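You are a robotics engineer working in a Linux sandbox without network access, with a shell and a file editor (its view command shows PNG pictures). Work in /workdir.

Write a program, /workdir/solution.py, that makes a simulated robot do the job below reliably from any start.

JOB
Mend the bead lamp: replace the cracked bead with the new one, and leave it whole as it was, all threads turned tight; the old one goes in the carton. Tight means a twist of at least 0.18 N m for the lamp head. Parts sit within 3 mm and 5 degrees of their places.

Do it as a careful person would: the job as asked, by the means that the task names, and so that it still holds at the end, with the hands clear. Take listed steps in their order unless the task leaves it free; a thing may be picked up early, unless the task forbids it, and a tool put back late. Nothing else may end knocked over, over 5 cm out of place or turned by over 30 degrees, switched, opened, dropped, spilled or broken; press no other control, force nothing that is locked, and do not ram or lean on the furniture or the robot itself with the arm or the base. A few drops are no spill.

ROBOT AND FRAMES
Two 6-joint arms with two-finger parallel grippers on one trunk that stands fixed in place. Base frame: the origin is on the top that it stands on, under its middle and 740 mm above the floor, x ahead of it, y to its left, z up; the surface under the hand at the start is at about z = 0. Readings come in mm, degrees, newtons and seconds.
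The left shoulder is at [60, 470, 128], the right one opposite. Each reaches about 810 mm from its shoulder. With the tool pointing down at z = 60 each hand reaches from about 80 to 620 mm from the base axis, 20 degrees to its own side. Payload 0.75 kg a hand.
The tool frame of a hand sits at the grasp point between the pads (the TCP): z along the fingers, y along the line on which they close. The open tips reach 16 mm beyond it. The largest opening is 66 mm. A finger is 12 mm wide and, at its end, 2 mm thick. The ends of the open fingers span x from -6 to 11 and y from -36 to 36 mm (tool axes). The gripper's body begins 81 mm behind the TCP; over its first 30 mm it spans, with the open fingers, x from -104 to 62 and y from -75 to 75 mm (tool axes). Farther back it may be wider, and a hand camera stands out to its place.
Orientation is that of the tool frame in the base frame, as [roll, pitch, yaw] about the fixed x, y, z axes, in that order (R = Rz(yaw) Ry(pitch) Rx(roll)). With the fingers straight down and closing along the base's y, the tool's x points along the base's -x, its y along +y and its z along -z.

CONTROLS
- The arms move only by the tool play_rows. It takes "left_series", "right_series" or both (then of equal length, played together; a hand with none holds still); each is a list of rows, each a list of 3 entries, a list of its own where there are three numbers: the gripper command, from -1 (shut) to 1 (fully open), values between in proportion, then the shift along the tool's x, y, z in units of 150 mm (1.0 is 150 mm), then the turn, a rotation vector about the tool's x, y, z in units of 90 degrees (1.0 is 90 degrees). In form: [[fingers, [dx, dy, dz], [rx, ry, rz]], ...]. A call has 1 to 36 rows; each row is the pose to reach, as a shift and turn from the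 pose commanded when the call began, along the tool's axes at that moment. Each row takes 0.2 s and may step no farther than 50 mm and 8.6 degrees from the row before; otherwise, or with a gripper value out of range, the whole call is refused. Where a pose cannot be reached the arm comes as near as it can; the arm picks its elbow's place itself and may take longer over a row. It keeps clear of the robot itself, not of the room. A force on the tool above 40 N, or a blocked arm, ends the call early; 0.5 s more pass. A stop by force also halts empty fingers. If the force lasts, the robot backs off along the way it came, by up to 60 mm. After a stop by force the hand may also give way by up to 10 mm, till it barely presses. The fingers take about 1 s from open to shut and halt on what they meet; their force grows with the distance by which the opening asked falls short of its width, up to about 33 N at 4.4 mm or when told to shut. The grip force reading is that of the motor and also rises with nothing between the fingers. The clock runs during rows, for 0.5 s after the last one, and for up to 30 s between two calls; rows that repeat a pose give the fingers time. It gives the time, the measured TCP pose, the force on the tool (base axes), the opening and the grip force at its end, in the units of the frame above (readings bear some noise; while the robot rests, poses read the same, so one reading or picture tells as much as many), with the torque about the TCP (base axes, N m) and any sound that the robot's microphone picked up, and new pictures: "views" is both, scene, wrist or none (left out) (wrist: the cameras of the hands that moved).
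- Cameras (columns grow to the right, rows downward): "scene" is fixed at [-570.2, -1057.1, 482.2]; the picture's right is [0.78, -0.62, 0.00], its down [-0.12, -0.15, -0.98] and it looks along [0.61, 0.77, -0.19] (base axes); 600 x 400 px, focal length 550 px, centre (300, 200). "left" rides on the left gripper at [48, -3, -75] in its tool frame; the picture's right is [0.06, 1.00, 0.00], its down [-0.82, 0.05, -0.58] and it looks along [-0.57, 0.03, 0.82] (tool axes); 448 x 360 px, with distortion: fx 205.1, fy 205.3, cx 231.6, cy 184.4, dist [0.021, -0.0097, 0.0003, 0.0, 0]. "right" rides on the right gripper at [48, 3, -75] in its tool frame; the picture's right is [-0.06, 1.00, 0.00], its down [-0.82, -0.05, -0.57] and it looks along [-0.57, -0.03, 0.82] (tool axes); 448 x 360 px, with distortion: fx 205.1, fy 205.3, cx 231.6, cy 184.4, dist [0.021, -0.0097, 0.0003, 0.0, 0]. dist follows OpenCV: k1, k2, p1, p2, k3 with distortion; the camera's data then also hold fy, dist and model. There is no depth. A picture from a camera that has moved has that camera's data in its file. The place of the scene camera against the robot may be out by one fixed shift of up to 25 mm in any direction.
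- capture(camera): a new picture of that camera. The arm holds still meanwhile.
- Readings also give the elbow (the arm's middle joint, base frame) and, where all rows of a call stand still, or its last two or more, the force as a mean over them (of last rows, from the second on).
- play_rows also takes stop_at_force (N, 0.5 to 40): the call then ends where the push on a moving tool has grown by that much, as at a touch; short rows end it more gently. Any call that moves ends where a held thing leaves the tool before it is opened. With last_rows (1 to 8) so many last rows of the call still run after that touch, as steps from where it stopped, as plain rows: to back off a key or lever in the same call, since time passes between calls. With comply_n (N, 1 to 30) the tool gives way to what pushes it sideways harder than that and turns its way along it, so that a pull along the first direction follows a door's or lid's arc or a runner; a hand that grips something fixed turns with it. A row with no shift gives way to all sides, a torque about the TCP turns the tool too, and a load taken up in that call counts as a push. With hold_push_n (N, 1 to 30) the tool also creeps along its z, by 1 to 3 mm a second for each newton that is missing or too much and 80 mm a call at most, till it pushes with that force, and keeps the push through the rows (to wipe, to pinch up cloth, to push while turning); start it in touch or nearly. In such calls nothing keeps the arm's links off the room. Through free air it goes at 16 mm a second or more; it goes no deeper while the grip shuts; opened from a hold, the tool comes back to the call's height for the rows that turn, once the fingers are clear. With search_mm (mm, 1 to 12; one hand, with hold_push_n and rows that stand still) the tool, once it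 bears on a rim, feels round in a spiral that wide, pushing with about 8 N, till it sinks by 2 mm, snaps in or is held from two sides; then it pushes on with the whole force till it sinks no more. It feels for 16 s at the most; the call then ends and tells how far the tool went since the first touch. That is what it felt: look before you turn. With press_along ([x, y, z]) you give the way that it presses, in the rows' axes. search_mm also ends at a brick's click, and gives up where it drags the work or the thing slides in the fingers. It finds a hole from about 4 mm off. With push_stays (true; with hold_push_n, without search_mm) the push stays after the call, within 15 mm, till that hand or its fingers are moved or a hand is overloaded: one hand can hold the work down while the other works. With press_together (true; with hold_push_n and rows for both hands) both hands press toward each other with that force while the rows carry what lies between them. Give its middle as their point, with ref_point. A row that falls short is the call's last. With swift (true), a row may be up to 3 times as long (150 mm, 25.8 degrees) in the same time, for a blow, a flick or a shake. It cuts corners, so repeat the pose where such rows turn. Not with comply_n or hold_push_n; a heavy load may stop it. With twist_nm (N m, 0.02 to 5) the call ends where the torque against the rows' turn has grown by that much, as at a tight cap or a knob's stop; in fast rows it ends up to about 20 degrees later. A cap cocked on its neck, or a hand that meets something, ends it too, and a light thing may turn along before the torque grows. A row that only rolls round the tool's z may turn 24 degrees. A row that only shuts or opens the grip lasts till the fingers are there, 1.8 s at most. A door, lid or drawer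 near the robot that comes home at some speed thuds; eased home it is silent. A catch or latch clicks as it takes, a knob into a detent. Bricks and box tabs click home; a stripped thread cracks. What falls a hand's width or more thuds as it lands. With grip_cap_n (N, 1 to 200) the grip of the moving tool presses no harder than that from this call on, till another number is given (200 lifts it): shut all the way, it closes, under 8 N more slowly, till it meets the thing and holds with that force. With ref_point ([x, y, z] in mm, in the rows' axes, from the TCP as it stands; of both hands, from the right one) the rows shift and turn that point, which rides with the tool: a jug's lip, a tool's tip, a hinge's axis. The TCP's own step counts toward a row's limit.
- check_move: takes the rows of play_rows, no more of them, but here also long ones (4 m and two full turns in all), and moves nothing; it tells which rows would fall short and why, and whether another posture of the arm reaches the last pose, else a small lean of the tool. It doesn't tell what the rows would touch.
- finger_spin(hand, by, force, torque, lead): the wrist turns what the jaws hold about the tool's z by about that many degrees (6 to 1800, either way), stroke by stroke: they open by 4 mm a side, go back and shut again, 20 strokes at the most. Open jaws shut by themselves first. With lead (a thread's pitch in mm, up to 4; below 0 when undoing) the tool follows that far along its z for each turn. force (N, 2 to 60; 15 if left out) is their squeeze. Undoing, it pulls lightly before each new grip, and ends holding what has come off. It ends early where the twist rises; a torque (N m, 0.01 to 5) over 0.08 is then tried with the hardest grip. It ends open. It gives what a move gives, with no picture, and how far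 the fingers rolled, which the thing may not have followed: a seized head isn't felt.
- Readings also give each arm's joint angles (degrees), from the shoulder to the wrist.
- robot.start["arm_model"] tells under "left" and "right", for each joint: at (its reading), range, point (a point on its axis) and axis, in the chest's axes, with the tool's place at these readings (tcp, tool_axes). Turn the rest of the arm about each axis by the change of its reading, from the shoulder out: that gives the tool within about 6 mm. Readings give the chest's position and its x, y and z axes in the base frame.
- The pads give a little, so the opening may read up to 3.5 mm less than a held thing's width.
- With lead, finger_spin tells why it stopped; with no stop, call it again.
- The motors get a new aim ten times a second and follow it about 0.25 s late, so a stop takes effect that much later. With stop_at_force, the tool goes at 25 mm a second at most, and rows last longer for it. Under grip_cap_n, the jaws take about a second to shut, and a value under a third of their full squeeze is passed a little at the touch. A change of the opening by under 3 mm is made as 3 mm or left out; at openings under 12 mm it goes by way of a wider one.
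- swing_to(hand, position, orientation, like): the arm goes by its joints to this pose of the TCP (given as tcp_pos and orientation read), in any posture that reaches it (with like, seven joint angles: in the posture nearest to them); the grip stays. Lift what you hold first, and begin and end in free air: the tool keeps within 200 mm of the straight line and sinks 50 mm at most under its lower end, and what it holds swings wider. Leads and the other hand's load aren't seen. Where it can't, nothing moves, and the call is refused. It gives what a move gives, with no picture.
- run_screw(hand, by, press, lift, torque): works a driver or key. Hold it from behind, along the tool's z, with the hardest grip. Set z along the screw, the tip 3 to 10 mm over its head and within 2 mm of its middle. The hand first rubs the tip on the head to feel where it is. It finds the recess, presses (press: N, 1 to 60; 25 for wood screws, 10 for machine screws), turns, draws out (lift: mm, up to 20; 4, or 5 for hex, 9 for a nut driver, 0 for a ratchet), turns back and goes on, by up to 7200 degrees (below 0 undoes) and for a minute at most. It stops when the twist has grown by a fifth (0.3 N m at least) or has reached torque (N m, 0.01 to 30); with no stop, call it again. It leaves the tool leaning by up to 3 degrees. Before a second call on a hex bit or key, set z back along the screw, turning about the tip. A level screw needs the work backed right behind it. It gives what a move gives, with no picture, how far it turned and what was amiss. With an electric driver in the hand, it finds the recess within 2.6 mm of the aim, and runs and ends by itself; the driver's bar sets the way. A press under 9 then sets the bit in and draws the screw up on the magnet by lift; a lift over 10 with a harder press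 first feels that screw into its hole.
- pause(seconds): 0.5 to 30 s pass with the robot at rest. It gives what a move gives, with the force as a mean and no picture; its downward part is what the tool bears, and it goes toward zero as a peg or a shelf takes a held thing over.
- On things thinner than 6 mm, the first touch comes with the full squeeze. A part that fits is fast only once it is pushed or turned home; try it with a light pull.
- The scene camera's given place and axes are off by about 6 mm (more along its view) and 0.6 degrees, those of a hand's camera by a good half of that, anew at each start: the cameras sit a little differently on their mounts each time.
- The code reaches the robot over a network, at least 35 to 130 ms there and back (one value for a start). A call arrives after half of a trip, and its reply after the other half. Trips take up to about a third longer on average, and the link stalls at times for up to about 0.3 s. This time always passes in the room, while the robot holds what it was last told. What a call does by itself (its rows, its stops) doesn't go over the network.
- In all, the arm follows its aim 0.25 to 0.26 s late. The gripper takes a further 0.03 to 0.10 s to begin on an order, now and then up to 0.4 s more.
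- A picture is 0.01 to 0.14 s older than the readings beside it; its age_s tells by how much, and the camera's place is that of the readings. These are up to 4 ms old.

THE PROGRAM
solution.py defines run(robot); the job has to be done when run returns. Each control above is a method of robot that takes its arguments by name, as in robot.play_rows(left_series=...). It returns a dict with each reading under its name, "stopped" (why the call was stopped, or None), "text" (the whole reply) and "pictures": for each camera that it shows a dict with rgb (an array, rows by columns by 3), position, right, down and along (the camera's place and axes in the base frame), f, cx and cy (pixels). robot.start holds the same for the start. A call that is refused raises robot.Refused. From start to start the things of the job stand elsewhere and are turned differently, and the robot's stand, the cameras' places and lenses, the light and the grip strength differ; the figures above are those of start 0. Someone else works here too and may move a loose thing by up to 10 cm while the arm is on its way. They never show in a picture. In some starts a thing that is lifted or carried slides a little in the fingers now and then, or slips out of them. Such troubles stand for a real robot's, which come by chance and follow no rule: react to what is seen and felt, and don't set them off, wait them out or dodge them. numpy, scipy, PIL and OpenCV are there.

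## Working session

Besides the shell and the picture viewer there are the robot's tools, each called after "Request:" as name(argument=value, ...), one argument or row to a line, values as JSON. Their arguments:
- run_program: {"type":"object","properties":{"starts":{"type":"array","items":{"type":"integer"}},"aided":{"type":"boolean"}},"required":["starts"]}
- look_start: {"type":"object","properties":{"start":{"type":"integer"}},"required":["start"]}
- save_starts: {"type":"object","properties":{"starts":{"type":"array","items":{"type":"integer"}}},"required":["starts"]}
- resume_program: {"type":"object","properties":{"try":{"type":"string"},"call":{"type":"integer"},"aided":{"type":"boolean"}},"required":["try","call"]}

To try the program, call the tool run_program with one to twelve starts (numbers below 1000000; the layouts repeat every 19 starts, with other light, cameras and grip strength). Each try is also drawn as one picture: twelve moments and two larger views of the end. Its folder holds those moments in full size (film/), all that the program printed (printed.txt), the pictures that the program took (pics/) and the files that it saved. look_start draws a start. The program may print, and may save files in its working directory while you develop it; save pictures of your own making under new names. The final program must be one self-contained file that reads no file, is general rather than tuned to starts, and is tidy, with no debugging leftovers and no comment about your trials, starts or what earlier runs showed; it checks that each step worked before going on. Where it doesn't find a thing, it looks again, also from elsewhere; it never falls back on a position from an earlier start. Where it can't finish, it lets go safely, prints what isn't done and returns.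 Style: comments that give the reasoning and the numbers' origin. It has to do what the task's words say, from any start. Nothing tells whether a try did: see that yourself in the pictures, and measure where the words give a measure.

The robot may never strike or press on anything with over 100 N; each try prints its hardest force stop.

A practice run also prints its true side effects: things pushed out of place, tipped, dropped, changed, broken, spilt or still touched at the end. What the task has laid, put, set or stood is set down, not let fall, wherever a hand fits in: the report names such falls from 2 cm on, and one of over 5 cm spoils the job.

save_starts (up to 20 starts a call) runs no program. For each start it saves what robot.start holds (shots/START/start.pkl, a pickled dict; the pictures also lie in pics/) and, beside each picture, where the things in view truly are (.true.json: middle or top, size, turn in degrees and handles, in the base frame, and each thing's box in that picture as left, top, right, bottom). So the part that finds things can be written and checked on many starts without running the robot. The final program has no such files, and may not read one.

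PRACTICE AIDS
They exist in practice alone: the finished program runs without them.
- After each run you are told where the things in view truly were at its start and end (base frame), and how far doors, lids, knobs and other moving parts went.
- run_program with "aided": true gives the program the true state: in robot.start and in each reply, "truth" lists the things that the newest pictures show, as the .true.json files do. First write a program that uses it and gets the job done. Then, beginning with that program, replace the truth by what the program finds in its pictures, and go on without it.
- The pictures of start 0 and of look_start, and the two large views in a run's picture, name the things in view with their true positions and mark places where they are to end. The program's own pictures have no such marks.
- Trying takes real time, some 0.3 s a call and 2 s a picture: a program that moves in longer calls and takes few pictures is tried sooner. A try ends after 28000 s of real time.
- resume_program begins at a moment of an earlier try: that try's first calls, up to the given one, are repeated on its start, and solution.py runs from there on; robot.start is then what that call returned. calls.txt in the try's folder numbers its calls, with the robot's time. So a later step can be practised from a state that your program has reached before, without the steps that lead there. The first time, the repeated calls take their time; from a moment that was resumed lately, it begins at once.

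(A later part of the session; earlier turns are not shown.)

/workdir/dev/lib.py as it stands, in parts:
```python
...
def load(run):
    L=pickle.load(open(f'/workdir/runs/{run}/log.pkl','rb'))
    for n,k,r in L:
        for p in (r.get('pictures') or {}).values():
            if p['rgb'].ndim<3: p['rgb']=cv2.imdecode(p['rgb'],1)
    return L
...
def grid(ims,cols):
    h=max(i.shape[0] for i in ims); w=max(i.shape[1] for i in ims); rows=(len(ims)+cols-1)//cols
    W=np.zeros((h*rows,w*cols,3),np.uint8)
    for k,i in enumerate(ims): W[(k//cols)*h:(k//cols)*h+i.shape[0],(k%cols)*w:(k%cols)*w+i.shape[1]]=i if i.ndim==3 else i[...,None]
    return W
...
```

```bash
cd /workdir; cat src/85_job.py src/90_run.py
```

```text
# ---------------------------------------------------------------------------
# The job
# ---------------------------------------------------------------------------

class Job:
    """Takes the lamp apart down to the cracked bead and builds it up again with the new one.

    The left hand does it all. Each step is chosen from the state of the scene, so after a slip
    or a miss the job goes on from wherever the parts then are.
    """

    WHOLE = [NEW_BEAD, DISC, SPINDLE, HEAD, SHADE]
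    GUARD = 14.0  # N; above what the joints' friction adds to the force reading on a straight way
    PITCH, THREAD = 1.5, 4.5  # of the head's thread: it rises 4.5 mm in a little over three turns
    STROKE = 160 * DEG  # the wrist rolls this far to either side; its range is 175 degrees
    TIGHT = 0.28  # N m; half as much again as the 0.18 that is asked for

    def __init__(self, robot):
        self.robot = robot
        self.arm = Arm(robot, "left")
        self.eye = Eye(robot, self.arm)
        self.scene = Scene(self.arm)
        self.hand = Hand(self.arm, self.eye, self.scene)
        self.finder = Finder(self.hand)
        self.surveyed = self.recalibrated = self.discarded = self.checked = False
        self.head = "as found"  # then "loose", then "tight"

    # ----- loose parts -----

    def standoff(self, part, frame, axes):
        """How far back from its grip the hand has to be for the fingertips to pass over a part."""
        return Wedge.high - part.grip + 14 + np.max(-part.points @ frame[:3, :3].T @ axes[:, 2])

    def grips(self, part, any_way):
        """Hand axes that can grip a loose part; those that come nearest along its hole first."""
        frame = self.scene.loose[part]
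        hole, outward = frame[:3, 2], bearing(frame[:3, 3] - self.scene.base)
        headings = list(outward + np.arange(-165, 166, 15) * DEG)
        if abs(hole[2]) > np.cos(20 * DEG):
            hole = np.sign(hole[2]) * UP
        else:
            headings += [bearing(hole), bearing(-hole)]
        options, costs = [], []
        for heading in headings:
            for lean in (0, 15, -15, 30, -30, 38, -38, 45, -45, 52):
                axes = hand_axes(heading, lean * DEG)
                # The pads must meet the part's waist; a bead is round up to 61 degrees from it.
                askew = abs(axes[:, 1] @ hole)
                tilt = angle_between(axes[:, 2], -hole)
                tilt = min(tilt, np.pi - tilt) if part.reversible else tilt
                if askew < (0.7 if part.pieces is BEAD_PIECES else 0.2):
                    options.append(axes)
                    costs.append(2 * askew + (abs(lean) * DEG if any_way else 4 * max(tilt, abs(lean) * DEG)))
        goals = np.array([self.hand.grip_pose(part, frame, axes) for axes in options])
        usable, awkward = self.hand.feasible(goals, 2, ignore=[part], table=3)
        roomy = self.hand.feasible(goals, 12, ignore=[part], table=15)[0]
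        backs = [goal @ pose(-self.standoff(part, frame, goal[:3, :3]) * UP) for goal in goals]
        usable &= self.hand.feasible(backs, 4)[0]
        return [options[k] for k in np.argsort(costs + awkward + 0.7 * ~roomy) if usable[k]]

    def pick_up(self, part, any_way):
        """Grip a loose part and lift it; tells whether that worked."""
        hand, loose = self.hand, self.scene.loose
        backs = [hand.grip_pose(part, loose[part], axes) @ pose(-self.standoff(part, loose[part], axes) * UP)
                 for axes in self.grips(part, any_way)[:6]]
        back = hand.travel(*backs)
        # Someone may have moved it meanwhile: look before going in, and again before shutting.
        if not self.finder.track(self.eye.look(), part):
            return False
        axes = back[:3, :3]
        arrived = hand.slide(hand.grip_pose(part, loose[part], axes), self.GUARD)
        if arrived and self.finder.track(self.eye.look(), part):
            self.arm.settle(hand.grip_pose(part, loose[part], axes), 1.2)
            if hand.shut_on(part, loose[part]):
                del loose[part]
                hand.slide(pose(15 * UP - 30 * axes[:, 2]) @ self.arm.pose)
                hand.measure_hold()
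                return True
        hand.slide(back)
        return False

    def fetch(self, part, any_way=False):
        """Get a loose part into the hand, its hole along the fingers unless any way will do."""
        for _ in range(8):
            if self.hand.held is part and (any_way or self.hand.hold_tilt < 14 * DEG):
                return
            if self.hand.held:
                self.park()  # which stands it up, or lays it so that it can be stood up next
            self.finder.find(part)
            self.pick_up(part, any_way)
        raise Trouble("the %s could not be taken up the right way" % part.name)

    def resting(self, spot, axes):
        """The tool pose with these axes at which the held part rests on a spot."""
        hand = self.hand
        return pose(spot + hand.held.resting_height(axes @ hand.hold[:3, :3]) * UP - axes @ hand.hold[:3, 3], axes)

    def placings(self, spot, options, costs):
        goals = np.array([self.resting(spot, axes) for axes in options])
        usable, awkward = self.hand.feasible(goals, 8, table=10, load=False)
        usable &= self.hand.feasible([raised(goal, 35) for goal in goals], 8)[0]
        return [options[k] for k in np.argsort(costs + awkward) if usable[k]]

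    def set_down(self, spot, options):
        """Lower the held part till the spot bears it, then let go; False if it is borne too early."""
        hand, part = self.hand, self.hand.held
        above = hand.travel(*[raised(self.resting(spot, axes), 35) for axes in options[:4]])
        hand.measure_hold()
        axes = above[:3, :3]
        if angle_between(axes @ hand.hold[:3, 2], UP) < 10 * DEG and hand.hold_tilt < 10 * DEG:
            axes = hand.carrying(spot, axes)[:3, :3]
        goal = self.resting(spot, axes)
        hand.slide(raised(goal, 4), self.GUARD)
        if not hand.press(goal[2, 3] - 12) or self.arm.pose[2, 3] > goal[2, 3] + 7:
            hand.slide(above)
            return False
        self.scene.loose[part] = frame = hand.load_pose
        hand.let_go()
        hand.slide(self.arm.pose @ pose(-self.standoff(part, frame, axes) * UP))
        if not self.finder.track(self.eye.look(), part):
            self.finder.find(part)
        return True

    def park(self):
        """Put the held part on a free spot: upright, or lying if the hand cannot lean that far."""
        hand, misses = self.hand, 0
        spots = self.scene.free_spots(hand.held, self.arm.pose[:3, 3])
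        for spot in spots[::1 + len(spots) // 200]:
            # A part that lies along the way round the shoulder is the easiest to stand up.
            across = np.cross(UP, unit(spot - self.scene.base))
            holes = [UP] if hand.hold_tilt < 57 * DEG else [across, -across]
            options = [rot(turn * DEG * hole) @ swing(hand.hold[:3, 2], hole) for hole in holes
                       for turn in range(0, 360, 10)]
            options = self.placings(spot, options, [3 * angle_between(axes[:, 2], -UP) for axes in options])
            if options:
                if self.set_down(spot, options):
                    return
                self.scene.rule_out(spot, 50)
                break
        raise Trouble("there was no free spot for the %s" % hand.held.name)

    def discard(self):
        """Put the cracked bead in the carton, leaning the hand as far as the reach needs."""
        scene = self.scene
        if not (OLD_BEAD in scene.loose and scene.in_carton(scene.loose[OLD_BEAD][:3, 3])):
            self.fetch(OLD_BEAD, any_way=True)
            self.finder.find_carton()
            spot = raised(scene.carton, scene.CARTON_FLOOR)[:3, 3]
            ways = [(roll, lean) for roll in (0, 25, -25, 180) for lean in range(-40, 51, 5)]
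            options = [hand_axes(bearing(spot - scene.base) + roll * DEG, lean * DEG) for roll, lean in ways]
            if not self.set_down(spot, self.placings(spot, options, [abs(lean) * 2 * DEG for _, lean in ways])):
                raise Trouble("the cracked bead did not come down on the carton's floor")
        self.finder.find_carton()
        self.discarded = scene.in_carton(scene.loose[OLD_BEAD][:3, 3])

    # ----- parts on the lamp -----

    def lamp_axes(self, rolls=(0, 30, -30, 60, -60, 90, -90)):
        outward = bearing(self.scene.lamp[:3, 3] - self.scene.base)
        return [hand_axes(outward + roll * DEG) for roll in rolls]

    def over_lamp(self, frame):
        """A tool pose lifted till the fingertips, and what they hold, are 14 mm over the lamp."""
        top = max(piece.high for piece in lamp_pieces(self.scene.stack))
        below = self.hand.held.half + self.hand.hold[2, 3] if self.hand.held else 0
        return raised(frame, top + 14 + max(below, Wedge.high) - frame[2, 3])

    def straddle(self, part, options):
        """Bring the open fingers down round the lamp's top part; gives that part's pose."""
        hand, scene = self.hand, self.scene
        for _ in range(4):
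            grips = [hand.grip_pose(part, scene.seat(part), axes) for axes in options()]
            grips = [grip for grip, usable in zip(grips, hand.feasible(grips, 8, ignore=["lamp"])[0]) if usable]
            above = hand.travel(*map(self.over_lamp, grips))
            moved = self.finder.track_lamp(self.eye.look())
            if moved == np.inf:
                self.finder.find_lamp()
            if moved > 12:
                continue
            grip = hand.grip_pose(part, scene.seat(part), above[:3, :3])
            self.arm.settle(self.over_lamp(grip), 1.5)
            frame = self.centre_on(part, above[:3, :3]) if hand.slide(grip, self.GUARD) else None
            if frame is not None:
                return frame
            hand.slide(self.over_lamp(self.arm.pose))
        raise Trouble("the fingers could not be brought round the %s" % part.name)

    def centre_on(self, part, axes):
        """Centre the open fingers on the part between them, so that shutting won't push the lamp."""
        sighting = self.finder.seated(self.eye.look(), part)
        if sighting is None:
            return None
        frame = pose(sighting.pose[:3, 3])
        self.scene.lamp[:2, 3] = frame[:2, 3]
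        self.arm.settle(self.hand.grip_pose(part, frame, axes))
        return frame

    def lift_off(self):
        """Draw the held part straight up off the lamp."""
        goal = self.over_lamp(self.arm.pose)
        if not any(self.hand.slide(goal, self.GUARD) for _ in range(3)):
            raise Trouble("the %s sticks on the lamp" % self.hand.held.name)

    def take_off(self, part):
        if part is HEAD and self.head != "loose":
            self.unscrew()
        else:
            if not self.hand.shut_on(part, self.straddle(part, self.lamp_axes)):
                raise Trouble("the fingers did not get hold of the %s" % part.name)
            self.scene.stack.pop()
        self.lift_off()
        self.hand.measure_hold()

    def aim_at_rod(self):
        """Hold the part beside the rod's top, where one picture shows both; gives the hand's axes."""
        hand, scene = self.hand, self.scene
        for _ in range(4):
            level = raised(scene.lamp, ROD_TOP + 14 + hand.held.half)[:3, 3]
            beside = hand.travel(*[hand.carrying(level - 38 * axes[:, 0], axes) for axes in self.lamp_axes()])
            moved = self.finder.track_lamp(hand.measure_hold())
            if moved == np.inf:
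                self.finder.find_lamp()
            if moved < 8 and angle_between(hand.load_pose[:3, 2], UP) < 4 * DEG:
                return beside[:3, :3]
        raise Trouble("the %s could not be lined up with the rod" % hand.held.name)

    def enter(self):
        """Get the rod's top into the held part's hole."""
        hand, half = self.hand, self.hand.held.half
        for attempt in range(4):
            axes = self.aim_at_rod()
            rim = hand.carrying(raised(self.scene.lamp, ROD_TOP + half)[:3, 3], axes)
            hand.slide(raised(rim, 12))
            self.arm.settle(raised(rim, 8), 0.5)
            hand.slide(raised(rim, 2))
            hand.press(rim[2, 3] - 8)
            if self.arm.pose[2, 3] > rim[2, 3] - 4 and attempt > 0:
                hand.press(rim[2, 3] - 4, 5, search_mm=3)
            if self.arm.pose[2, 3] < rim[2, 3] - 4:
                return rim
            hand.slide(raised(rim, 14))
        raise Trouble("the rod did not go into the %s" % hand.held.name)

    def thread(self):
        """Carry the held part down the rod to its seat and leave it there."""
        hand, part = self.hand, self.hand.held
        rim = self.enter()
        seat = rim[2, 3] - (ROD_TOP + part.half - part.seat)
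        if part is not HEAD:
            goal = pose([*self.arm.pose[:2, 3], seat + 4], rim[:3, :3])
            any(hand.slide(goal, self.GUARD) for _ in range(3))
            hand.press(seat - 10)
            if abs(self.arm.pose[2, 3] - seat) > 6:
                self.lift_off()
                raise Trouble("the %s did not come down on its seat" % part.name)
        self.leave_on_lamp()

    def leave_on_lamp(self):
        part = self.hand.held
        self.scene.lamp[:2, 3] = self.hand.load_pose[:2, 3]
        self.hand.let_go()
        self.scene.stack.append(part)
        self.hand.slide(self.over_lamp(self.arm.pose))
        if not self.sits(part):
            self.scene.stack.pop()
            self.hand.lost = (part, self.scene.seat(part))
            raise Trouble("the %s is not seen on its seat" % part.name)

    def sits(self, part):
        """Whether the lamp's top part is seen in its place (the loose head: on its thread's start)."""
        view = self.eye.look()
        self.finder.track_lamp(view)
        lift = self.THREAD * (part is HEAD and self.head == "loose")
        sighting = self.finder.seated(view, part, lift)
        return sighting is not None and norm((sighting.pose - raised(self.scene.seat(part), lift))[:3, 3]) < 5

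    def crown(self):
        """Set the shade on the head. It hides the lamp, which is therefore checked from the side."""
        hand, scene = self.hand, self.scene
        known = scene.lamp
        view = hand.look_at(raised(known, 90)[:3, 3], 400)
        if self.finder.track_lamp(view) > 10:
            self.park()
            self.finder.find_lamp()
            self.finder.track_lamp(hand.look_at(raised(scene.lamp, 170)[:3, 3], 190))
            return
        scene.lamp = known
        seat = scene.seat(SHADE)[:3, 3]
        above = hand.travel(*[self.over_lamp(hand.carrying(seat, axes)) for axes in self.lamp_axes()])
        hand.measure_hold()
        goal = hand.carrying(seat, above[:3, :3])
        hand.slide(raised(goal, 25))
        self.arm.settle(raised(goal, 18), 0.5)
        hand.slide(raised(goal, 3), self.GUARD)
        if not hand.press(goal[2, 3] - 8) or self.arm.pose[2, 3] > goal[2, 3] + 4:
            self.lift_off()
            raise Trouble("the shade did not come down on its seat")
        self.leave_on_lamp()

    # ----- the head's thread -----

    def roll(self, angle, step, follow=False, **options):
        """Roll the hand about its z (positive tightens); tells whether it got to the end."""
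        count = int(np.ceil(abs(angle) / step))
        advance = follow * self.PITCH * angle / (2 * np.pi)
        finished = self.arm.play([(advance * share * UP, angle * share * UP)
                                  for share in np.arange(1, count + 1) / count], **options)
        self.hand.check_hold()
        return finished

    def grip_head(self, roll, first):
        """Grip the head, centred, with the wrist at one end of its stroke; gives the head's height."""
        if first:
            frame = self.straddle(HEAD, lambda: self.lamp_axes([roll / DEG]))
        else:
            self.hand.let_go()
            self.roll(self.arm.q[5] - roll, 22 * DEG)
            frame = self.centre_on(HEAD, self.lamp_axes([roll / DEG])[0])
        if frame is None or not self.hand.shut_on(HEAD, frame):
            raise Trouble("the fingers did not get hold of the lamp head")
        return frame[2, 3]

    def unscrew(self):
        """Turn the head off its thread; ends holding it just over the thread."""
        hand = self.hand
        for stroke in range(8):
            self.grip_head(-self.STROKE, stroke == 0)
            self.roll(-2 * self.STROKE, 12 * DEG, follow=True)
            if (stroke + 1) * 2 * self.STROKE < 2 * np.pi * self.THREAD / self.PITCH + 90 * DEG:
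                continue
            # By the count it is off. A light pull tells: the head has to rise and the lamp to stay.
            start = self.arm.pose
            self.scene.stack.pop()
            hand.slide(raised(start, 9), 8)
            lamp = self.finder.spot_lamp(self.eye.look())
            if self.arm.pose[2, 3] > start[2, 3] + 6 and lamp and lamp.pose[2, 3] < 3.5:
                self.head = "loose"
                return
            self.scene.stack.append(HEAD)
            hand.slide(start)
        hand.let_go()
        raise Trouble("the lamp head did not come off its thread")

    def tighten(self):
        """Run the head down its thread till it is snug, then slowly turn it tight."""
        snug = False
        for stroke in range(10):
            height = self.grip_head(self.STROKE, stroke == 0)
            if not snug:
                # A stop takes effect 0.25 s late, in which time the twist about doubles.
                snug = not self.roll(2 * self.STROKE, 10 * DEG, follow=True, twist_nm=0.1)
            elif height > HEAD.seat + self.THREAD / 2:
                self.head = "as found"
                self.hand.let_go()
                raise Trouble("the lamp head binds before it is down")
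            else:
                snug = not self.roll(72 * DEG, 2 * DEG, twist_nm=self.TIGHT)
                if snug:
                    self.head = "tight"
                    break
        self.hand.let_go()
        self.hand.slide(self.over_lamp(self.arm.pose))
        if self.head != "tight":
            raise Trouble("the lamp head did not come tight")

    # ----- the course of the job -----

    def clear_other_arm(self):
        """The right hand has no part in the job; it goes to its own side, over everything."""
        other = Arm(self.robot, "right")
        rest, reached = other.solve([pose(other.shoulder * [1, 1, 0] + [240, 0, 330], hand_axes(0))])
        if reached[0] and norm((other.chain(rest[0])[0] - other.pose)[:3, 3]) > 120:
            other.follow(other.paced(np.linspace(other.q, rest[0], 30)))

    def check(self):
        """A last look at the whole lamp, from where the parts under the shade show."""
        view = self.hand.look_at(raised(self.scene.lamp, 150)[:3, 3], 300)
        self.checked = True

    def step(self):
        """Do what comes next; tells whether anything was left to do."""
        hand, stack = self.hand, self.scene.stack
        if not self.surveyed:
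            self.finder.survey()
            self.surveyed = True
        elif OLD_BEAD in stack:
            if hand.held:
                self.park()
            elif SHADE not in stack and not self.recalibrated:
                self.finder.calibrate()  # the bare lamp shows far more than the shade did
                self.recalibrated = True
            else:
                self.take_off(stack[-1])
        elif not self.discarded:
            self.discard()
        elif HEAD in stack and self.head == "loose":
            self.tighten()
        elif HEAD in stack and self.head != "tight":
            self.take_off(HEAD)
        elif len(stack) < len(self.WHOLE):
            part = self.WHOLE[len(stack)]
            self.fetch(part)
            self.crown() if part is SHADE else self.thread()
        elif not self.checked:
            self.check()
        else:
            return False
        return True

    def recover(self):
        """After trouble: get the hand free, and find a part that has gone astray."""
        hand, scene = self.hand, self.scene
        if hand.held in scene.stack or not hand.held:
            hand.let_go()
        if hand.clearance(self.arm.q[None])[0] < 5:
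            near_lamp = scene.lamp is not None and norm((self.arm.pose - scene.lamp)[:2, 3]) < 60
            hand.slide(self.over_lamp(self.arm.pose) if near_lamp else self.arm.pose @ pose(-45 * UP), self.GUARD)
        if hand.lost:
            part, frame = hand.lost
            if part not in scene.stack and norm((frame - scene.lamp)[:2, 3]) < 30:
                scene.stack.append(part)
                hand.travel(*[self.over_lamp(raised(pose(scene.lamp[:3, 3], axes), 0)) for axes in self.lamp_axes()])
                if not self.sits(part):
                    scene.stack.pop()
            if part not in scene.stack:
                scene.loose[part] = pose([*frame[:2, 3], part.half])
                self.finder.find(part)
            hand.lost = None

    def left_to_do(self):
        stack = self.scene.stack
        things = ["the %s is not on the lamp" % part.name for part in self.WHOLE if part not in stack]
        things += ["the cracked bead is not in the carton"] * (not self.discarded)
        things += ["the lamp head is not tight"] * (HEAD in stack and self.head == "loose")
        return things or ["the last look at the lamp"] * (not self.checked)

    def run(self):
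        self.clear_other_arm()
        troubled = False
        for _ in range(14):
            try:
                if troubled:
                    self.recover()
                while self.step():
                    pass
                break
            except (Trouble, self.robot.Refused) as trouble:
                print("Trouble:", trouble)
                troubled = True
        try:
            if self.hand.held:
                self.park()
            self.hand.travel(*self.finder.stations()[1:])
        except (Trouble, self.robot.Refused) as trouble:
            print("Trouble:", trouble)
        things = self.left_to_do()
        print("Not done: " + "; ".join(things) if things else "The lamp is mended.")


def run(robot):
    Job(robot).run()
```

```bash
cd /workdir; cat dev/harness.py dev/trace.py dev/build.sh dev/replay.py dev/truth.py dev/lib.py
```

```text
# ---- development harness (not part of the final program) ----
import pickle as _pickle, time as _time, traceback as _tb
class _End(BaseException): pass
class _Logged:
    def __init__(s, robot):
        s._r = robot; s.start = robot.start; s.Refused = robot.Refused; s.n = 0; s.clock = 0; s.replay = []
        if globals().get('REPLAY'):
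            s.replay = _pickle.load(open('/workdir/runs/%s/log.pkl' % REPLAY[0], 'rb'))[:REPLAY[1] + 1]; s.start = s._unpack(s.replay[0][2])
        s.log = [('start', {}, s._pack(s.start))]; s.truth = s.start.get('truth')
    def _pack(s, r):
        r = dict(r)
        if r.get('pictures'): r['pictures'] = {c: dict(p, rgb=cv2.imencode('.png', p['rgb'])[1]) for c, p in r['pictures'].items()}
        return r
    def _unpack(s, r):
        r = dict(r)
        if r.get('pictures'): r['pictures'] = {c: dict(p, rgb=cv2.imdecode(p['rgb'], 1)) for c, p in r['pictures'].items()}
        return r
    def __getattr__(s, name):
        def call(**k):
            s.n += 1
            if s.n < len(s.replay):
                n0, k0, r = s.replay[s.n]
                if n0 != name or set(k0) != set(k):
                    _say('REPLAY DIVERGED', n0, name, list(k0), list(k)); raise _End()
                s.log.append(s.replay[s.n])
                if 'refused' in r: raise s.Refused(r['refused'])
                r = s._unpack(r)
            else:
                if globals().get('OFFLINE'): raise _End()
                try: r = getattr(s._r, name)(**k)
                except s.Refused as e:
                    s.log.append((name, k, {'refused': str(e)})); _say('REFUSED', name, e); raise
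                s.log.append((name, k, s._pack(r)))
            s.truth = r.get('truth', s.truth); s.clock = r.get('clock', s.clock)
            if r.get('stopped'): _say('     STOP:', r['stopped'][:170])
            extra = [l for l in r['text'].split('\n') if 'sound' in l.lower() or 'heard' in l.lower()]
            if extra: _say('     SOUND', extra)
            return r
        return call
    def thing(s, name):
        T = s.truth
        if T is None: return None
        T = T['things'] if isinstance(T, dict) else T
        for t in T:
            if t['name'] == name: return t
_inner = run
def run(robot):
    global ROBOT
    ROBOT = _Logged(robot); t0 = _time.time()
    try: _inner(ROBOT)
    except _End: print('end of replay at', ROBOT.n)
    except BaseException: _tb.print_exc(file=__import__('sys').stdout)
    finally:
        print('real %.0f s, cpu %.0f s, clock %.0f, calls %d, pictures %d' % (_time.time() - t0, _time.process_time(), ROBOT.clock, ROBOT.n, sum(n == 'capture' for n, k, r in ROBOT.log)))
        open('/tmp/trace.txt' if globals().get('OFFLINE') else 'trace.txt', 'w').write('\n'.join(_LOG) + '\n')
        if not globals().get('OFFLINE'): _pickle.dump(ROBOT.log, open('log.pkl', 'wb'))


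# ---- development tracing (not part of the final program) ----
import functools as _ft
_T = {'new bead': 'bead', 'cracked bead': 'cracked bead', 'disc': 'pink disc', 'spindle': 'blue spindle', 'lamp head': 'lamp head', 'shade': 'dome shade'}
_LOG = []
def _say(*a):
    _LOG.append('[%d %.0f] ' % (ROBOT.n, ROBOT.clock) + ' '.join(str(np.round(x, 2).tolist()) if isinstance(x, (np.ndarray, float, np.floating)) else str(x) for x in a))
def _true(name):
    t = ROBOT.thing(_T.get(name, name))
    return '-' if t is None else '%s t%s' % (t.get('centre'), t.get('tilt'))
def _desc(a):
    if isinstance(a, Part): return a.name
    if isinstance(a, Sighting): return 'S(%.2f n%d %s ax%s)' % (a.match, a.count, np.round(a.pose[:3, 3], 1).tolist(), np.round(a.pose[:3, 2], 3).tolist())
    if isinstance(a, np.ndarray): return np.round(a[:3, 3] if a.shape == (4, 4) else a, 1).tolist() if a.size <= 3 or a.shape == (4, 4) else '.'
    if isinstance(a, (float, np.floating)): return round(float(a), 2)
    if isinstance(a, (bool, np.bool_, int, str)) or a is None: return a
    return '.'
def _wrap(cls, name, extra=None, enter=False):
    f = getattr(cls, name)
    @_ft.wraps(f)
    def g(self, *a, **k):
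        if enter: _say('>>', name, *[_desc(x) for x in a])
        try: r = f(self, *a, **k)
        except Trouble as e:
            _say('  !!', name, e); raise
        if not enter: _say('  ', name, *[_desc(x) for x in a], *['%s=%s' % (i, _desc(x)) for i, x in k.items()], '->', _desc(r), *(extra(self, r, *a) if extra else ()))
        return r
    setattr(cls, name, g)
for _n in 'fetch pick_up park set_down discard straddle take_off thread enter crown unscrew tighten check recover lift_off'.split(): _wrap(Job, _n, enter=True)
for _n in 'survey calibrate find find_lamp find_carton'.split(): _wrap(Finder, _n, enter=True)
_at = lambda s, *a: ('at', s.arm.pose[:3, 3], 'F', s.arm.force)
_wrap(Hand, 'slide', _at); _wrap(Hand, 'press', _at); _wrap(Hand, 'travel', lambda s, *a: ('q', np.round(s.arm.q / DEG)) + _at(s)[:2]); _wrap(Hand, 'shut_on', lambda s, *a: ('w', s.arm.width))
_wrap(Arm, 'settle', lambda s, *a: ('at', s.pose[:3, 3]))
_wrap(Hand, 'measure_hold', lambda s, *a: (s.hold[:3, 3], 'ax', s.hold[:3, 2], 'at', s.load_pose[:3, 3], _true(s.held.name)))
_wrap(Finder, 'spot_lamp', lambda s, *a: (_true('lamp foot'),)); _wrap(Finder, 'spot', lambda s, r, v, p: (_true(p.name),))
_wrap(Finder, 'seated', lambda s, r, v, p, *a: (_true(p.name),)); _wrap(Finder, 'track', lambda s, r, v, p: (s.scene.loose[p][:3, 3], s.scene.loose[p][:3, 2], _true(p.name)))
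_wrap(Job, 'roll', lambda s, *a: ('q6', s.arm.q[5] / DEG, 'M', s.arm.torque[2], 'z', s.arm.pose[2, 3]))
_wrap(Scene, 'match', lambda s, r, *a: (r[0][:2, 3], bearing(r[0][:3, 0]) / DEG, float(r[1]), float(r[2])))
_wrap(Eye, 'calibrate', lambda s, r: (s.errors[:6] / DEG, s.errors[6:9], 'chi', np.round(r)[-8:], 'sd', np.sqrt(np.diag(s.covariance))[:6] / DEG))
#!/bin/sh
# dev build: [run call] resumes with the state rebuilt from that run's log
cd /workdir; cat src/*.py dev/trace.py dev/harness.py > solution.py
[ -n "$1" ] && echo "REPLAY = ('$1', $2)" >> solution.py
python3 -m py_compile solution.py
import sys,glob
src=''.join(open(f).read() for f in sorted(glob.glob('/workdir/src/*.py'))+['/workdir/dev/trace.py','/workdir/dev/harness.py'])
open('/tmp/sol.py','w').write(src); exec(compile(src,'/tmp/sol.py','exec'))
REPLAY=(sys.argv[1],int(sys.argv[2]) if len(sys.argv)>2 else 10**6); OFFLINE=True
class R:
    start=None
    class Refused(Exception): pass
run(R())
import pickle,sys,numpy as np
L=pickle.load(open('/workdir/runs/%s/log.pkl'%sys.argv[1],'rb')); a,b=int(sys.argv[2]),int(sys.argv[3]); names=sys.argv[4:]; last={}
for i,(n,k,r) in enumerate(L):
    T=r.get('truth') or []; T=T['things'] if isinstance(T,dict) else T; ch=''
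    for t in T:
        if t['name'] in names:
            v=(t.get('centre'),t.get('yaw'),t.get('tilt'))
            if last.get(t['name'])!=v: ch+=' | %s %s y%s t%s'%(t['name'],*v)
            last[t['name']]=v
    if a<=i<=b:
        if 'left_tcp_pos' in r and 'left_series' in k:
            s=k['left_series']; print(i,len(s),s[-1][0],np.round(np.array(s[-1][1])*150,1),np.round(np.array(s[-1][2])*90,1),{x:y for x,y in k.items() if x not in('left_series','press_along')} or '',r['left_tcp_pos'],'F',r['left_wrist_force'],'M',r['left_wrist_torque'][2],'w',r['left_width'],ch)
        elif ch: print(i,n,ch)
import pickle,glob,sys,os,time
for _f in sorted(glob.glob('/workdir/src/[1-8]*.py')): exec(compile(open(_f).read(),_f,'exec'))
np.set_printoptions(precision=2,suppress=True,linewidth=200)
def load(run):
    L=pickle.load(open(f'/workdir/runs/{run}/log.pkl','rb'))
    for n,k,r in L:
        for p in (r.get('pictures') or {}).values():
            if p['rgb'].ndim<3: p['rgb']=cv2.imdecode(p['rgb'],1)
    return L
class Fake:
    def __init__(s,start): s.start=start
def things(r):
    T=r['truth']; T=T['things'] if isinstance(T,dict) else T
    return {t['name']:t for t in T}
def grid(ims,cols):
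    h=max(i.shape[0] for i in ims); w=max(i.shape[1] for i in ims); rows=(len(ims)+cols-1)//cols
    W=np.zeros((h*rows,w*cols,3),np.uint8)
    for k,i in enumerate(ims): W[(k//cols)*h:(k//cols)*h+i.shape[0],(k%cols)*w:(k%cols)*w+i.shape[1]]=i if i.ndim==3 else i[...,None]
    return W
def views(run,eye=None):
    L=load(run); rb=Fake(L[0][2]); a=Arm(rb,'left'); eye=eye or Eye(rb,a); out=[]; a=eye.arm
    for n,k,r in L[1:]:
        if 'left_tcp_pos' in r: a.take_readings(r)
        p=(r.get('pictures') or {}).get('left')
        if p is not None:
            v=View(p,eye); v.truth=things(r) if r.get('truth') else {}; out.append(v)
    return eye,out
def overlay(v,sights=(),s=2,text='',fingers=False,pts=True):
    im=cv2.resize(np.ascontiguousarray((v.rgb[:,:,::-1]*255).astype(np.uint8)),None,fx=s,fy=s,interpolation=cv2.INTER_CUBIC)
    f=lambda uv:np.round(((uv+.5)*s-.5)*8).astype(np.int32)
    for S in sights:
        for pc in S.pieces: cv2.polylines(im,[f(np.clip(Outline(v,pc,S.pose).polygon,-3000,3000))],True,(255,0,255),1,cv2.LINE_AA,3)
        if pts:
            P,N,U,c=S.gather(2)
            for u in U: cv2.circle(im,tuple(int(x) for x in f(u)),8,(255,255,0),-1,cv2.LINE_AA,3)
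    if fingers:
        for c in cv2.findContours(v.fingers,0,1)[0]: cv2.polylines(im,[f(c[:,0].astype(float))],True,(0,255,255),1,cv2.LINE_AA,3)
    cv2.putText(im,text,(4,14),0,.5,(0,0,0),3); cv2.putText(im,text,(4,14),0,.5,(255,255,255),1)
    return im
RUNS=lambda p:sorted(os.path.basename(f) for f in glob.glob(f'/workdir/runs/{p}_*'))
def polydist(poly,U):
    d=np.roll(poly,-1,0)-poly; n=d[:,::-1]*[1,-1]/(norm(d,axis=1)[:,None]+1e-9)
    return ((U[:,None]-poly[None])*n[None]).sum(2).max(1)
def shape_opt(build,x0,items,sig,rounds=4,doubt=(2,3,2*DEG),prior5=None):
    "items: list of [view, pose, key]; build(x,key,view)->pieces"
    x=np.array(x0,float); x0=x.copy(); sig=np.array(sig,float)
    for it in range(rounds):
        Hs=np.diag(sig**-2.); g=(x-x0)/sig**2; R=[];Ms=[]
        for item in items:
            v,T,key=item[:3]; P=build(x,key,v); S=Sighting(v,P,T,doubt if len(item)<4 else item[3]); Ms.append(S.match)
            if S.match<.25: continue
            item[1]=S.pose; pts,N,U,c=S.gather(3 if it==0 else 2); _,Jp=S.misfit(pts,N,U)
            D=lambda P:np.stack([polydist(Outline(v,p,S.pose).polygon,U) for p in P])
            D0=D(P); own=np.abs(D0).argmin(0); ii=np.arange(len(U)); r=D0[own,ii]
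            Js=np.stack([(D(build(x+np.eye(len(x))[k]*.2,key,v))[own,ii]-r)/.2 for k in range(len(x))],1)
            w=1/(1+(r/(1 if it<2 else .5))**2)**2; J=np.c_[Js,-Jp]; H=J.T@(J*w[:,None]); b=J.T@(w*r); n=len(x)
            H[n:,n:]+=np.diag(np.array(doubt if len(item)<4 else item[3])[[0,0,1,2,2]]**-2.)*(prior5 or .01)
            K=H[:n,n:]@np.linalg.inv(H[n:,n:]); Hs+=H[:n,:n]-K@H[n:,:n]; g+=b[:n]-K@b[n:]; R.append(r)
        x-=np.linalg.solve(Hs,g); R=np.concatenate(R); print(it,'med|r| %.3f'%np.median(np.abs(R)),'match %.3f'%np.mean(Ms),x)
    print('sd',np.sqrt(np.diag(np.linalg.inv(Hs))))
    return x
```

```bash
cd /workdir; f(){ grep -v "spot_lamp\|spot \.\|calibrate" runs/$1/trace.txt | sed 's/travel .* -> \(.*\) q/travel \1 q/' | awk -v a=$2 -v b=$3 '{n=substr($1,2)+0; if(n>=a&&n<=b)print}' | cut -c1-210; }; f 009_start0 148 240
```

```text
[148 234]    settle [177.7, 165.0, 149.7] -> None at [177.83, 164.36, 149.83]
[150 237]    shut_on spindle [177.0, 166.8, 143.7] -> True w 48.9
[150 237] >> lift_off
[151 240]    slide [177.9, 164.5, 208.3] 14.0 -> True at [177.72, 164.41, 205.24] F [-0.4, -0.3, -3.9]
[152 240]    measure_hold -> . [3.42, -0.03, 6.56] ax [0.03, -0.0, -1.0] at [176.43, 167.6, 198.69] [179.0, 171.0, 196.0] t0
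[152 240] >> park
[152 240] >> set_down [280.0, 300.0, 0.0] .
[155 246]    travel [282.7, 297.7, 58.5] q [37.0, -3.0, 128.0, -0.0, 56.0, -3.0] at [284.19, 298.94, 58.76]
[156 246]    measure_hold -> . [2.74, -0.01, 7.07] ax [0.02, -0.0, -1.0] at [281.95, 300.83, 51.77] [282.0, 305.0, 50.0] t1
[157 248]    slide [282.2, 298.1, 28.0] 14.0 -> True at [280.65, 296.96, 27.69] F [1.1, -0.3, 0.9]
[159 251]    press 12.01 -> True at [280.84, 296.69, 26.0] F [-0.5, 1.1, 3.4]
[161 254]    slide [281.6, 295.9, 67.8] -> True at [281.98, 294.42, 68.91] F [0.1, -0.2, -3.5]
[162 254]    track . spindle -> True [278.48, 298.87, 20.51] [0.01, -0.01, 1.0] [278.0, 303.0, 17.0] t0
[162 254] >> take_off disc
[162 254] >> straddle disc .
[165 260]    travel [177.7, 165.0, 200.5] q [69.0, -6.0, 102.0, -0.0, 84.0, 0.0] at [176.71, 164.82, 200.09]
[166 260]    settle [177.6, 165.4, 200.5] 1.5 -> None at [176.71, 164.82, 200.09]
[167 263]    slide [177.6, 165.4, 127.2] 14.0 -> True at [177.71, 165.14, 126.48] F [-0.1, 0.5, 1.9]
[168 263]    seated . disc -> S(0.89 n131 [177.4, 166.4, 114.7] ax[-0.007, 0.019, 1.0]) [179.0, 171.0, 115.0] t0
[169 264]    settle [178.1, 164.5, 125.7] -> None at [178.15, 164.63, 125.66]
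[171 267]    shut_on disc [177.4, 166.4, 114.7] -> True w 54.8
[171 267] >> lift_off
[172 271]    slide [177.5, 164.5, 203.3] 14.0 -> True at [177.73, 164.02, 202.27] F [0.7, 0.0, -3.4]
[173 271]    measure_hold -> . [1.96, 0.1, 10.26] ax [0.01, 0.0, -1.0] at [177.18, 165.95, 192.02] [179.0, 170.0, 192.0] t0
[173 271] >> park
[173 271] >> set_down [240.0, 560.0, 0.0] .
[175 277]    travel [241.9, 560.9, 54.2] q [-26.0, -18.0, 145.0, 1.0, 54.0, 4.0] at [242.17, 557.14, 52.86]
[176 277]    measure_hold -> . [1.9, 0.03, 10.19] ax [-0.01, 0.01, -1.0] at [240.39, 556.08, 42.71] [237.0, 558.0, 42.0] t1
[177 279]    slide [241.6, 560.8, 23.2] 14.0 -> True at [240.77, 562.3, 23.16] F [0.2, 0.1, 1.4]
[179 282]    press 7.2 -> True at [240.79, 562.38, 19.55] F [2.5, -0.6, 5.9]
[181 286]    slide [240.8, 561.9, 48.4] -> True at [241.56, 563.02, 50.27] F [1.6, -0.4, -2.8]
[182 286]    track . disc -> True [239.04, 561.96, 10.17] [0.03, 0.02, 1.0] [236.0, 563.0, 9.0] t0
[182 286] >> take_off cracked bead
[182 286] >> straddle cracked bead .
[184 292]    travel [178.1, 164.5, 200.5] q [69.0, -6.0, 102.0, -0.0, 84.0, 1.0] at [178.53, 165.6, 199.73]
[185 292]    settle [177.6, 166.1, 200.5] 1.5 -> None at [178.53, 165.6, 199.73]
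[186 298]      STOP: stopped in row 6 (left hand): the force on the tool changed by as much as was asked; the commanded pose now lies on the row's line, as far along as the tool got
[187 298]    slide [177.6, 166.1, 92.9] 14.0 -> False at [177.91, 166.49, 95.59] F [0.1, 0.8, -1.3]
[188 300]    slide [177.9, 166.5, 200.5] -> True at [177.85, 165.85, 197.46] F [0.5, -1.3, -2.7]
[189 301]    travel [177.6, 166.1, 200.5] q [69.0, -6.0, 102.0, 0.0, 84.0, -0.0] at [176.64, 166.02, 200.24]
[190 301]    settle [177.6, 166.3, 200.5] 1.5 -> None at [176.64, 166.02, 200.24]
[191 306]    slide [177.6, 166.3, 92.8] 14.0 -> True at [178.83, 165.32, 95.72] F [-0.9, -0.6, 1.4]
[192 306]    seated . cracked bead -> S(0.83 n126 [176.8, 167.0, 84.4] ax[0.002, 0.005, 1.0]) [179.0, 171.0, 83.0] t0
[195 309]    settle [177.5, 165.1, 93.4] -> None at [178.26, 164.5, 95.08]
[197 311]    shut_on cracked bead [176.8, 167.0, 84.4] -> True w 52.8
[197 311] >> lift_off
[198 317]    slide [178.2, 163.6, 217.9] 14.0 -> True at [176.1, 162.26, 210.09] F [0.5, -1.0, -3.9]
[199 317]    measure_hold -> . [2.78, 0.03, 9.94] ax [-0.0, -0.01, -1.0] at [175.07, 164.93, 200.18] [177.0, 168.0, 198.0] t1
[199 317] >> discard
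[199 317] >> fetch cracked bead
[199 317] >> find_carton
[200 321]    travel [246.7, 113.4, 223.5] q [62.0, 8.0, 80.0, 0.0, 91.0, 52.0] at [247.98, 113.99, 225.67]
[201 321]    match . . . . -> . [252.0, -44.0] 70.0 1.0 0.68
[201 321] >> set_down [252.0, -44.0, 4.0] .
[202 324]    travel [252.9, -46.6, 72.0] q [70.0, 45.0, 50.0, -0.0, 85.0, 0.0] at [253.28, -47.98, 72.17]
[203 324]    measure_hold -> . [2.21, 0.31, 10.75] ax [-0.65, 0.02, -0.76] at [252.8, -45.8, 61.43] [257.0, -42.0, 61.0] t0
[204 326]    slide [252.5, -46.2, 44.9] 14.0 -> True at [250.41, -45.5, 43.67] F [0.2, -1.0, 1.4]
[206 330]    press 28.85 -> True at [249.77, -44.79, 37.98] F [-2.3, 5.7, -1.8]
[208 332]    slide [250.2, -45.6, 85.1] -> True at [249.78, -45.57, 79.79] F [-0.6, -0.7, -2.4]
[209 332]    track . cracked bead -> True [249.29, -42.78, 26.4] [0.23, -0.6, 0.77] [254.0, -38.0, 27.0] t0
[209 332] >> find_carton
[210 335]    travel [233.2, -2.9, 258.1] q [70.0, 40.0, 22.0, -0.0, 118.0, 0.0] at [232.82, -2.52, 262.46]
[211 335]    match . . . . -> . [252.0, -44.0] 70.0 1.0 1.0
[211 335] >> fetch new bead
[211 335] >> find new bead
[212 339]    travel [217.2, 414.9, 112.7] q [18.0, -34.0, 143.0, 1.0, 70.0, -2.0] at [216.99, 413.8, 112.26]
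[213 339] >> pick_up new bead False
[214 340]    travel [220.0, 413.0, 86.2] q [20.0, -30.0, 146.0, -0.0, 64.0, 0.0] at [220.22, 413.31, 85.89]
[215 340]    track . new bead -> True [218.27, 413.47, 32.07] [0.02, -0.01, 1.0] [217.0, 417.0, 31.0] t0
[216 343]    slide [220.2, 412.8, 41.1] 14.0 -> True at [220.04, 412.78, 41.47] F [-0.6, 0.5, 3.0]
[217 343]    track . new bead -> True [218.38, 413.26, 32.44] [0.0, -0.01, 1.0] [217.0, 417.0, 31.0] t0
[217 343]    settle [220.3, 412.6, 41.4] 1.2 -> None at [220.04, 412.78, 41.47]
[219 346]    shut_on new bead [218.4, 413.3, 32.4] -> True w 52.0
[220 347]    slide [220.0, 412.8, 86.0] -> True at [220.06, 412.83, 86.46] F [0.9, -0.6, -3.5]
[221 347]    measure_hold -> . [1.86, 0.11, 7.85] ax [-0.57, 0.01, -0.82] at [218.34, 413.52, 78.61] [217.0, 417.0, 76.0] t0
[221 347] >> park
[221 347] >> set_down [340.0, 700.0, 0.0] .
[226 361]    travel [342.8, 701.1, 65.5] q [-35.0, 30.0, 85.0, -9.0, 99.0, 166.0] at [342.1, 701.37, 64.77]
[227 361]    measure_hold -> . [1.72, 0.15, 7.75] ax [-0.54, 0.0, -0.84] at [339.29, 700.21, 57.44] [335.0, 703.0, 55.0] t35
[228 363]    slide [342.8, 701.2, 34.8] 14.0 -> True at [342.93, 700.58, 36.28] F [0.5, 1.7, 5.6]
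[229 365]    press 18.76 -> True at [342.78, 700.57, 36.17] F [1.5, 1.9, 4.8]
[231 367]    slide [368.6, 709.7, 75.0] -> True at [369.86, 710.35, 77.3] F [-4.3, -3.7, 0.2]
[232 367]    track . new bead -> False [339.97, 699.38, 28.84] [0.03, 0.02, 1.0] [361.0, 705.0, 26.0] t92
[232 367] >> find new bead
[233 374]    travel [339.6, 698.6, 113.1] q [-39.0, 5.0, 107.0, -0.0, 69.0, 1.0] at [337.8, 698.41, 110.6]
[234 374] >> find new bead
[235 375]    travel [360.5, 699.8, 112.5] q [-37.0, 7.0, 103.0, -0.0, 70.0, -0.0] at [360.99, 699.53, 116.7]
[236 375] >> pick_up new bead False
[237 378]    travel [396.9, 705.2, 71.7] q [-29.0, 40.0, 68.0, -13.0, 108.0, -21.0] at [398.11, 705.51, 70.51]
[238 378]    track . new bead -> True [361.97, 700.45, 27.25] [0.97, 0.19, 0.16] [357.0, 704.0, 26.0] t83
[239 381]    slide [369.0, 701.4, 33.1] 14.0 -> True at [367.09, 700.89, 26.95] F [5.8, 3.4, -1.8]
[240 381]    track . new bead -> True [361.78, 700.5, 26.6] [0.97, 0.2, 0.11] [357.0, 704.0, 26.0] t83
```

```bash
cd /workdir; cat > /tmp/v1.py <<'E'
exec(open('/workdir/dev/lib.py').read())
L=load('009_start0')
ims=[]
for i in (199,203,215,217,221,227,232,238):
    p=L[i][2]['pictures']['left']; im=np.ascontiguousarray(p['rgb'][:,:,::-1]); cv2.putText(im,str(i),(4,14),0,.5,(255,255,255),1); ims.append(im)
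cv2.imwrite('/tmp/a.png',grid(ims,4))
E
python3 /tmp/v1.py
```

```text
(no output)
```

View /tmp/a.png

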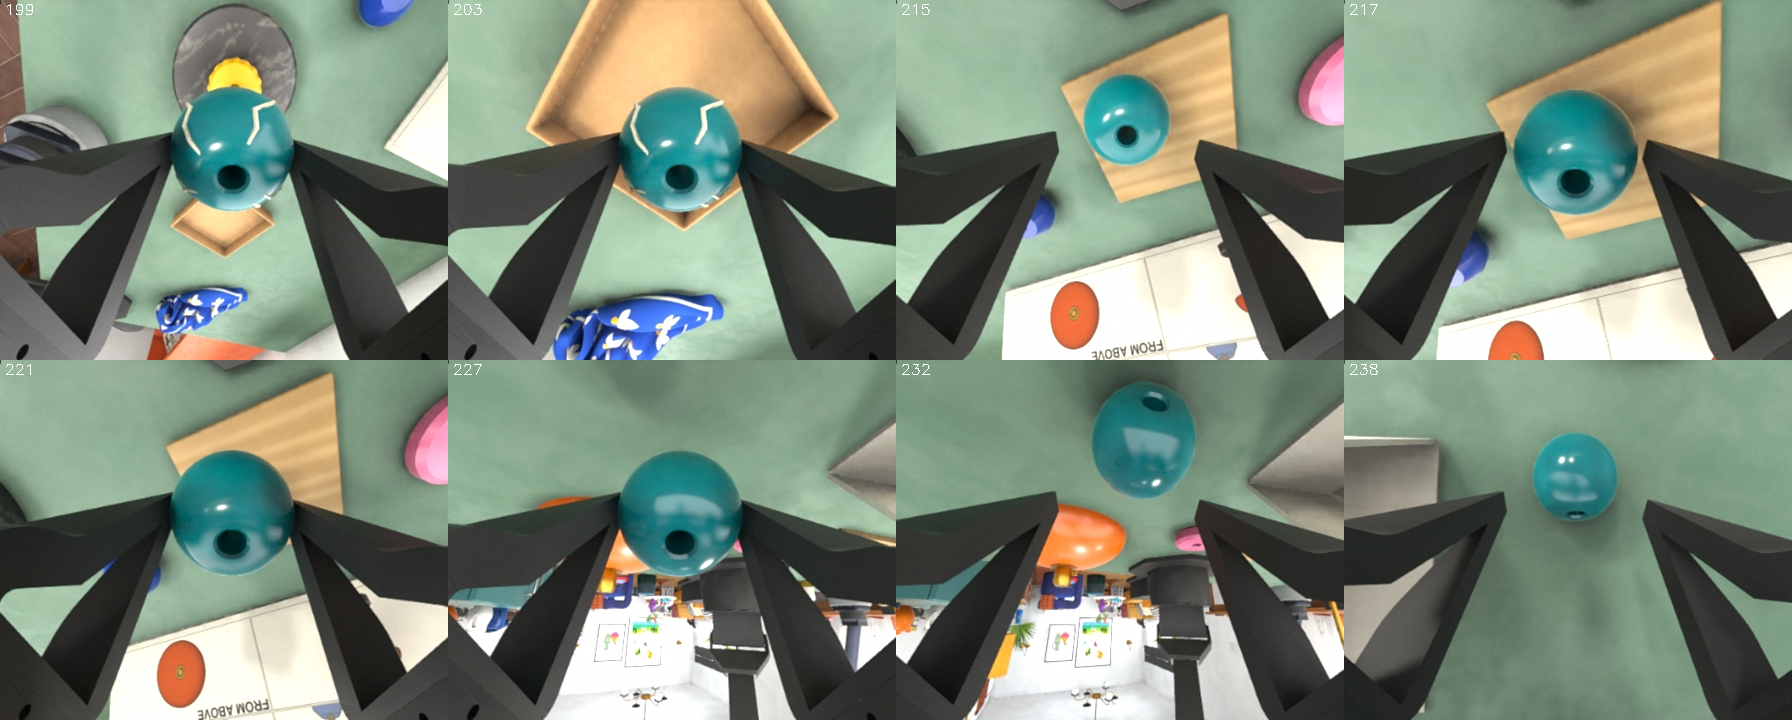

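```bash
cd /workdir; cat > dev/tr.sh <<'E'
#!/bin/bash
# tr.sh RUN a b : condensed trace
grep -v "spot_lamp\|spot \.\|calibrate" /workdir/runs/$1/trace.txt | sed 's/travel .* -> \(.*\) q/travel \1 q/; s/, /,/g; s/  */ /g; s/\.0\([],]\)/\1/g; s/-> None //; s/the commanded pose now.*//' | awk -v a=$2 -v b=$3 '{n=substr($1,2)+0; if(n>=a&&n<=b)print}' | cut -c1-${4:-170}
E
chmod +x dev/tr.sh; grep -n "!!\|>> tighten" runs/009_start2/trace.txt | head -8; grep -n "!!" runs/009_start6/trace.txt | head -5; grep ">> thread\|>> tighten\|>> discard" runs/009_start2/trace.txt runs/009_start6/trace.txt | head -20
```

```text
47:[30 57]   !! take_off the fingers did not get hold of the shade
352:[373 594] >> tighten
380:[416 670]   !! tighten the fingers did not get hold of the lamp head
382:[417 671] >> tighten
384:[417 671]   !! travel the hand has no clear way to where it has to go
385:[417 671]   !! straddle the hand has no clear way to where it has to go
386:[417 671]   !! tighten the hand has no clear way to where it has to go
388:[418 672] >> tighten
51:[31 53]   !! take_off the fingers did not get hold of the shade
63:[44 66]   !! take_off the fingers did not get hold of the shade
75:[59 81]   !! take_off the fingers did not get hold of the shade
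87:[73 96]   !! take_off the fingers did not get hold of the shade
391:[405 582]   !! find the lamp head was not found
runs/009_start2/trace.txt:[188 316] >> discard
runs/009_start2/trace.txt:[261 422] >> thread
runs/009_start2/trace.txt:[299 481] >> thread
runs/009_start2/trace.txt:[331 530] >> thread
runs/009_start2/trace.txt:[360 574] >> thread
runs/009_start2/trace.txt:[373 594] >> tighten
runs/009_start2/trace.txt:[417 671] >> tighten
runs/009_start2/trace.txt:[418 672] >> tighten
runs/009_start2/trace.txt:[419 673] >> tighten
runs/009_start2/trace.txt:[420 674] >> tighten
runs/009_start2/trace.txt:[421 675] >> tighten
runs/009_start2/trace.txt:[422 676] >> tighten
runs/009_start2/trace.txt:[423 677] >> tighten
runs/009_start2/trace.txt:[424 678] >> tighten
runs/009_start2/trace.txt:[425 679] >> tighten
runs/009_start2/trace.txt:[426 680] >> tighten
runs/009_start2/trace.txt:[427 680] >> tighten
runs/009_start2/trace.txt:[428 682] >> tighten
runs/009_start6/trace.txt:[229 340] >> discard
runs/009_start6/trace.txt:[272 403] >> thread
```

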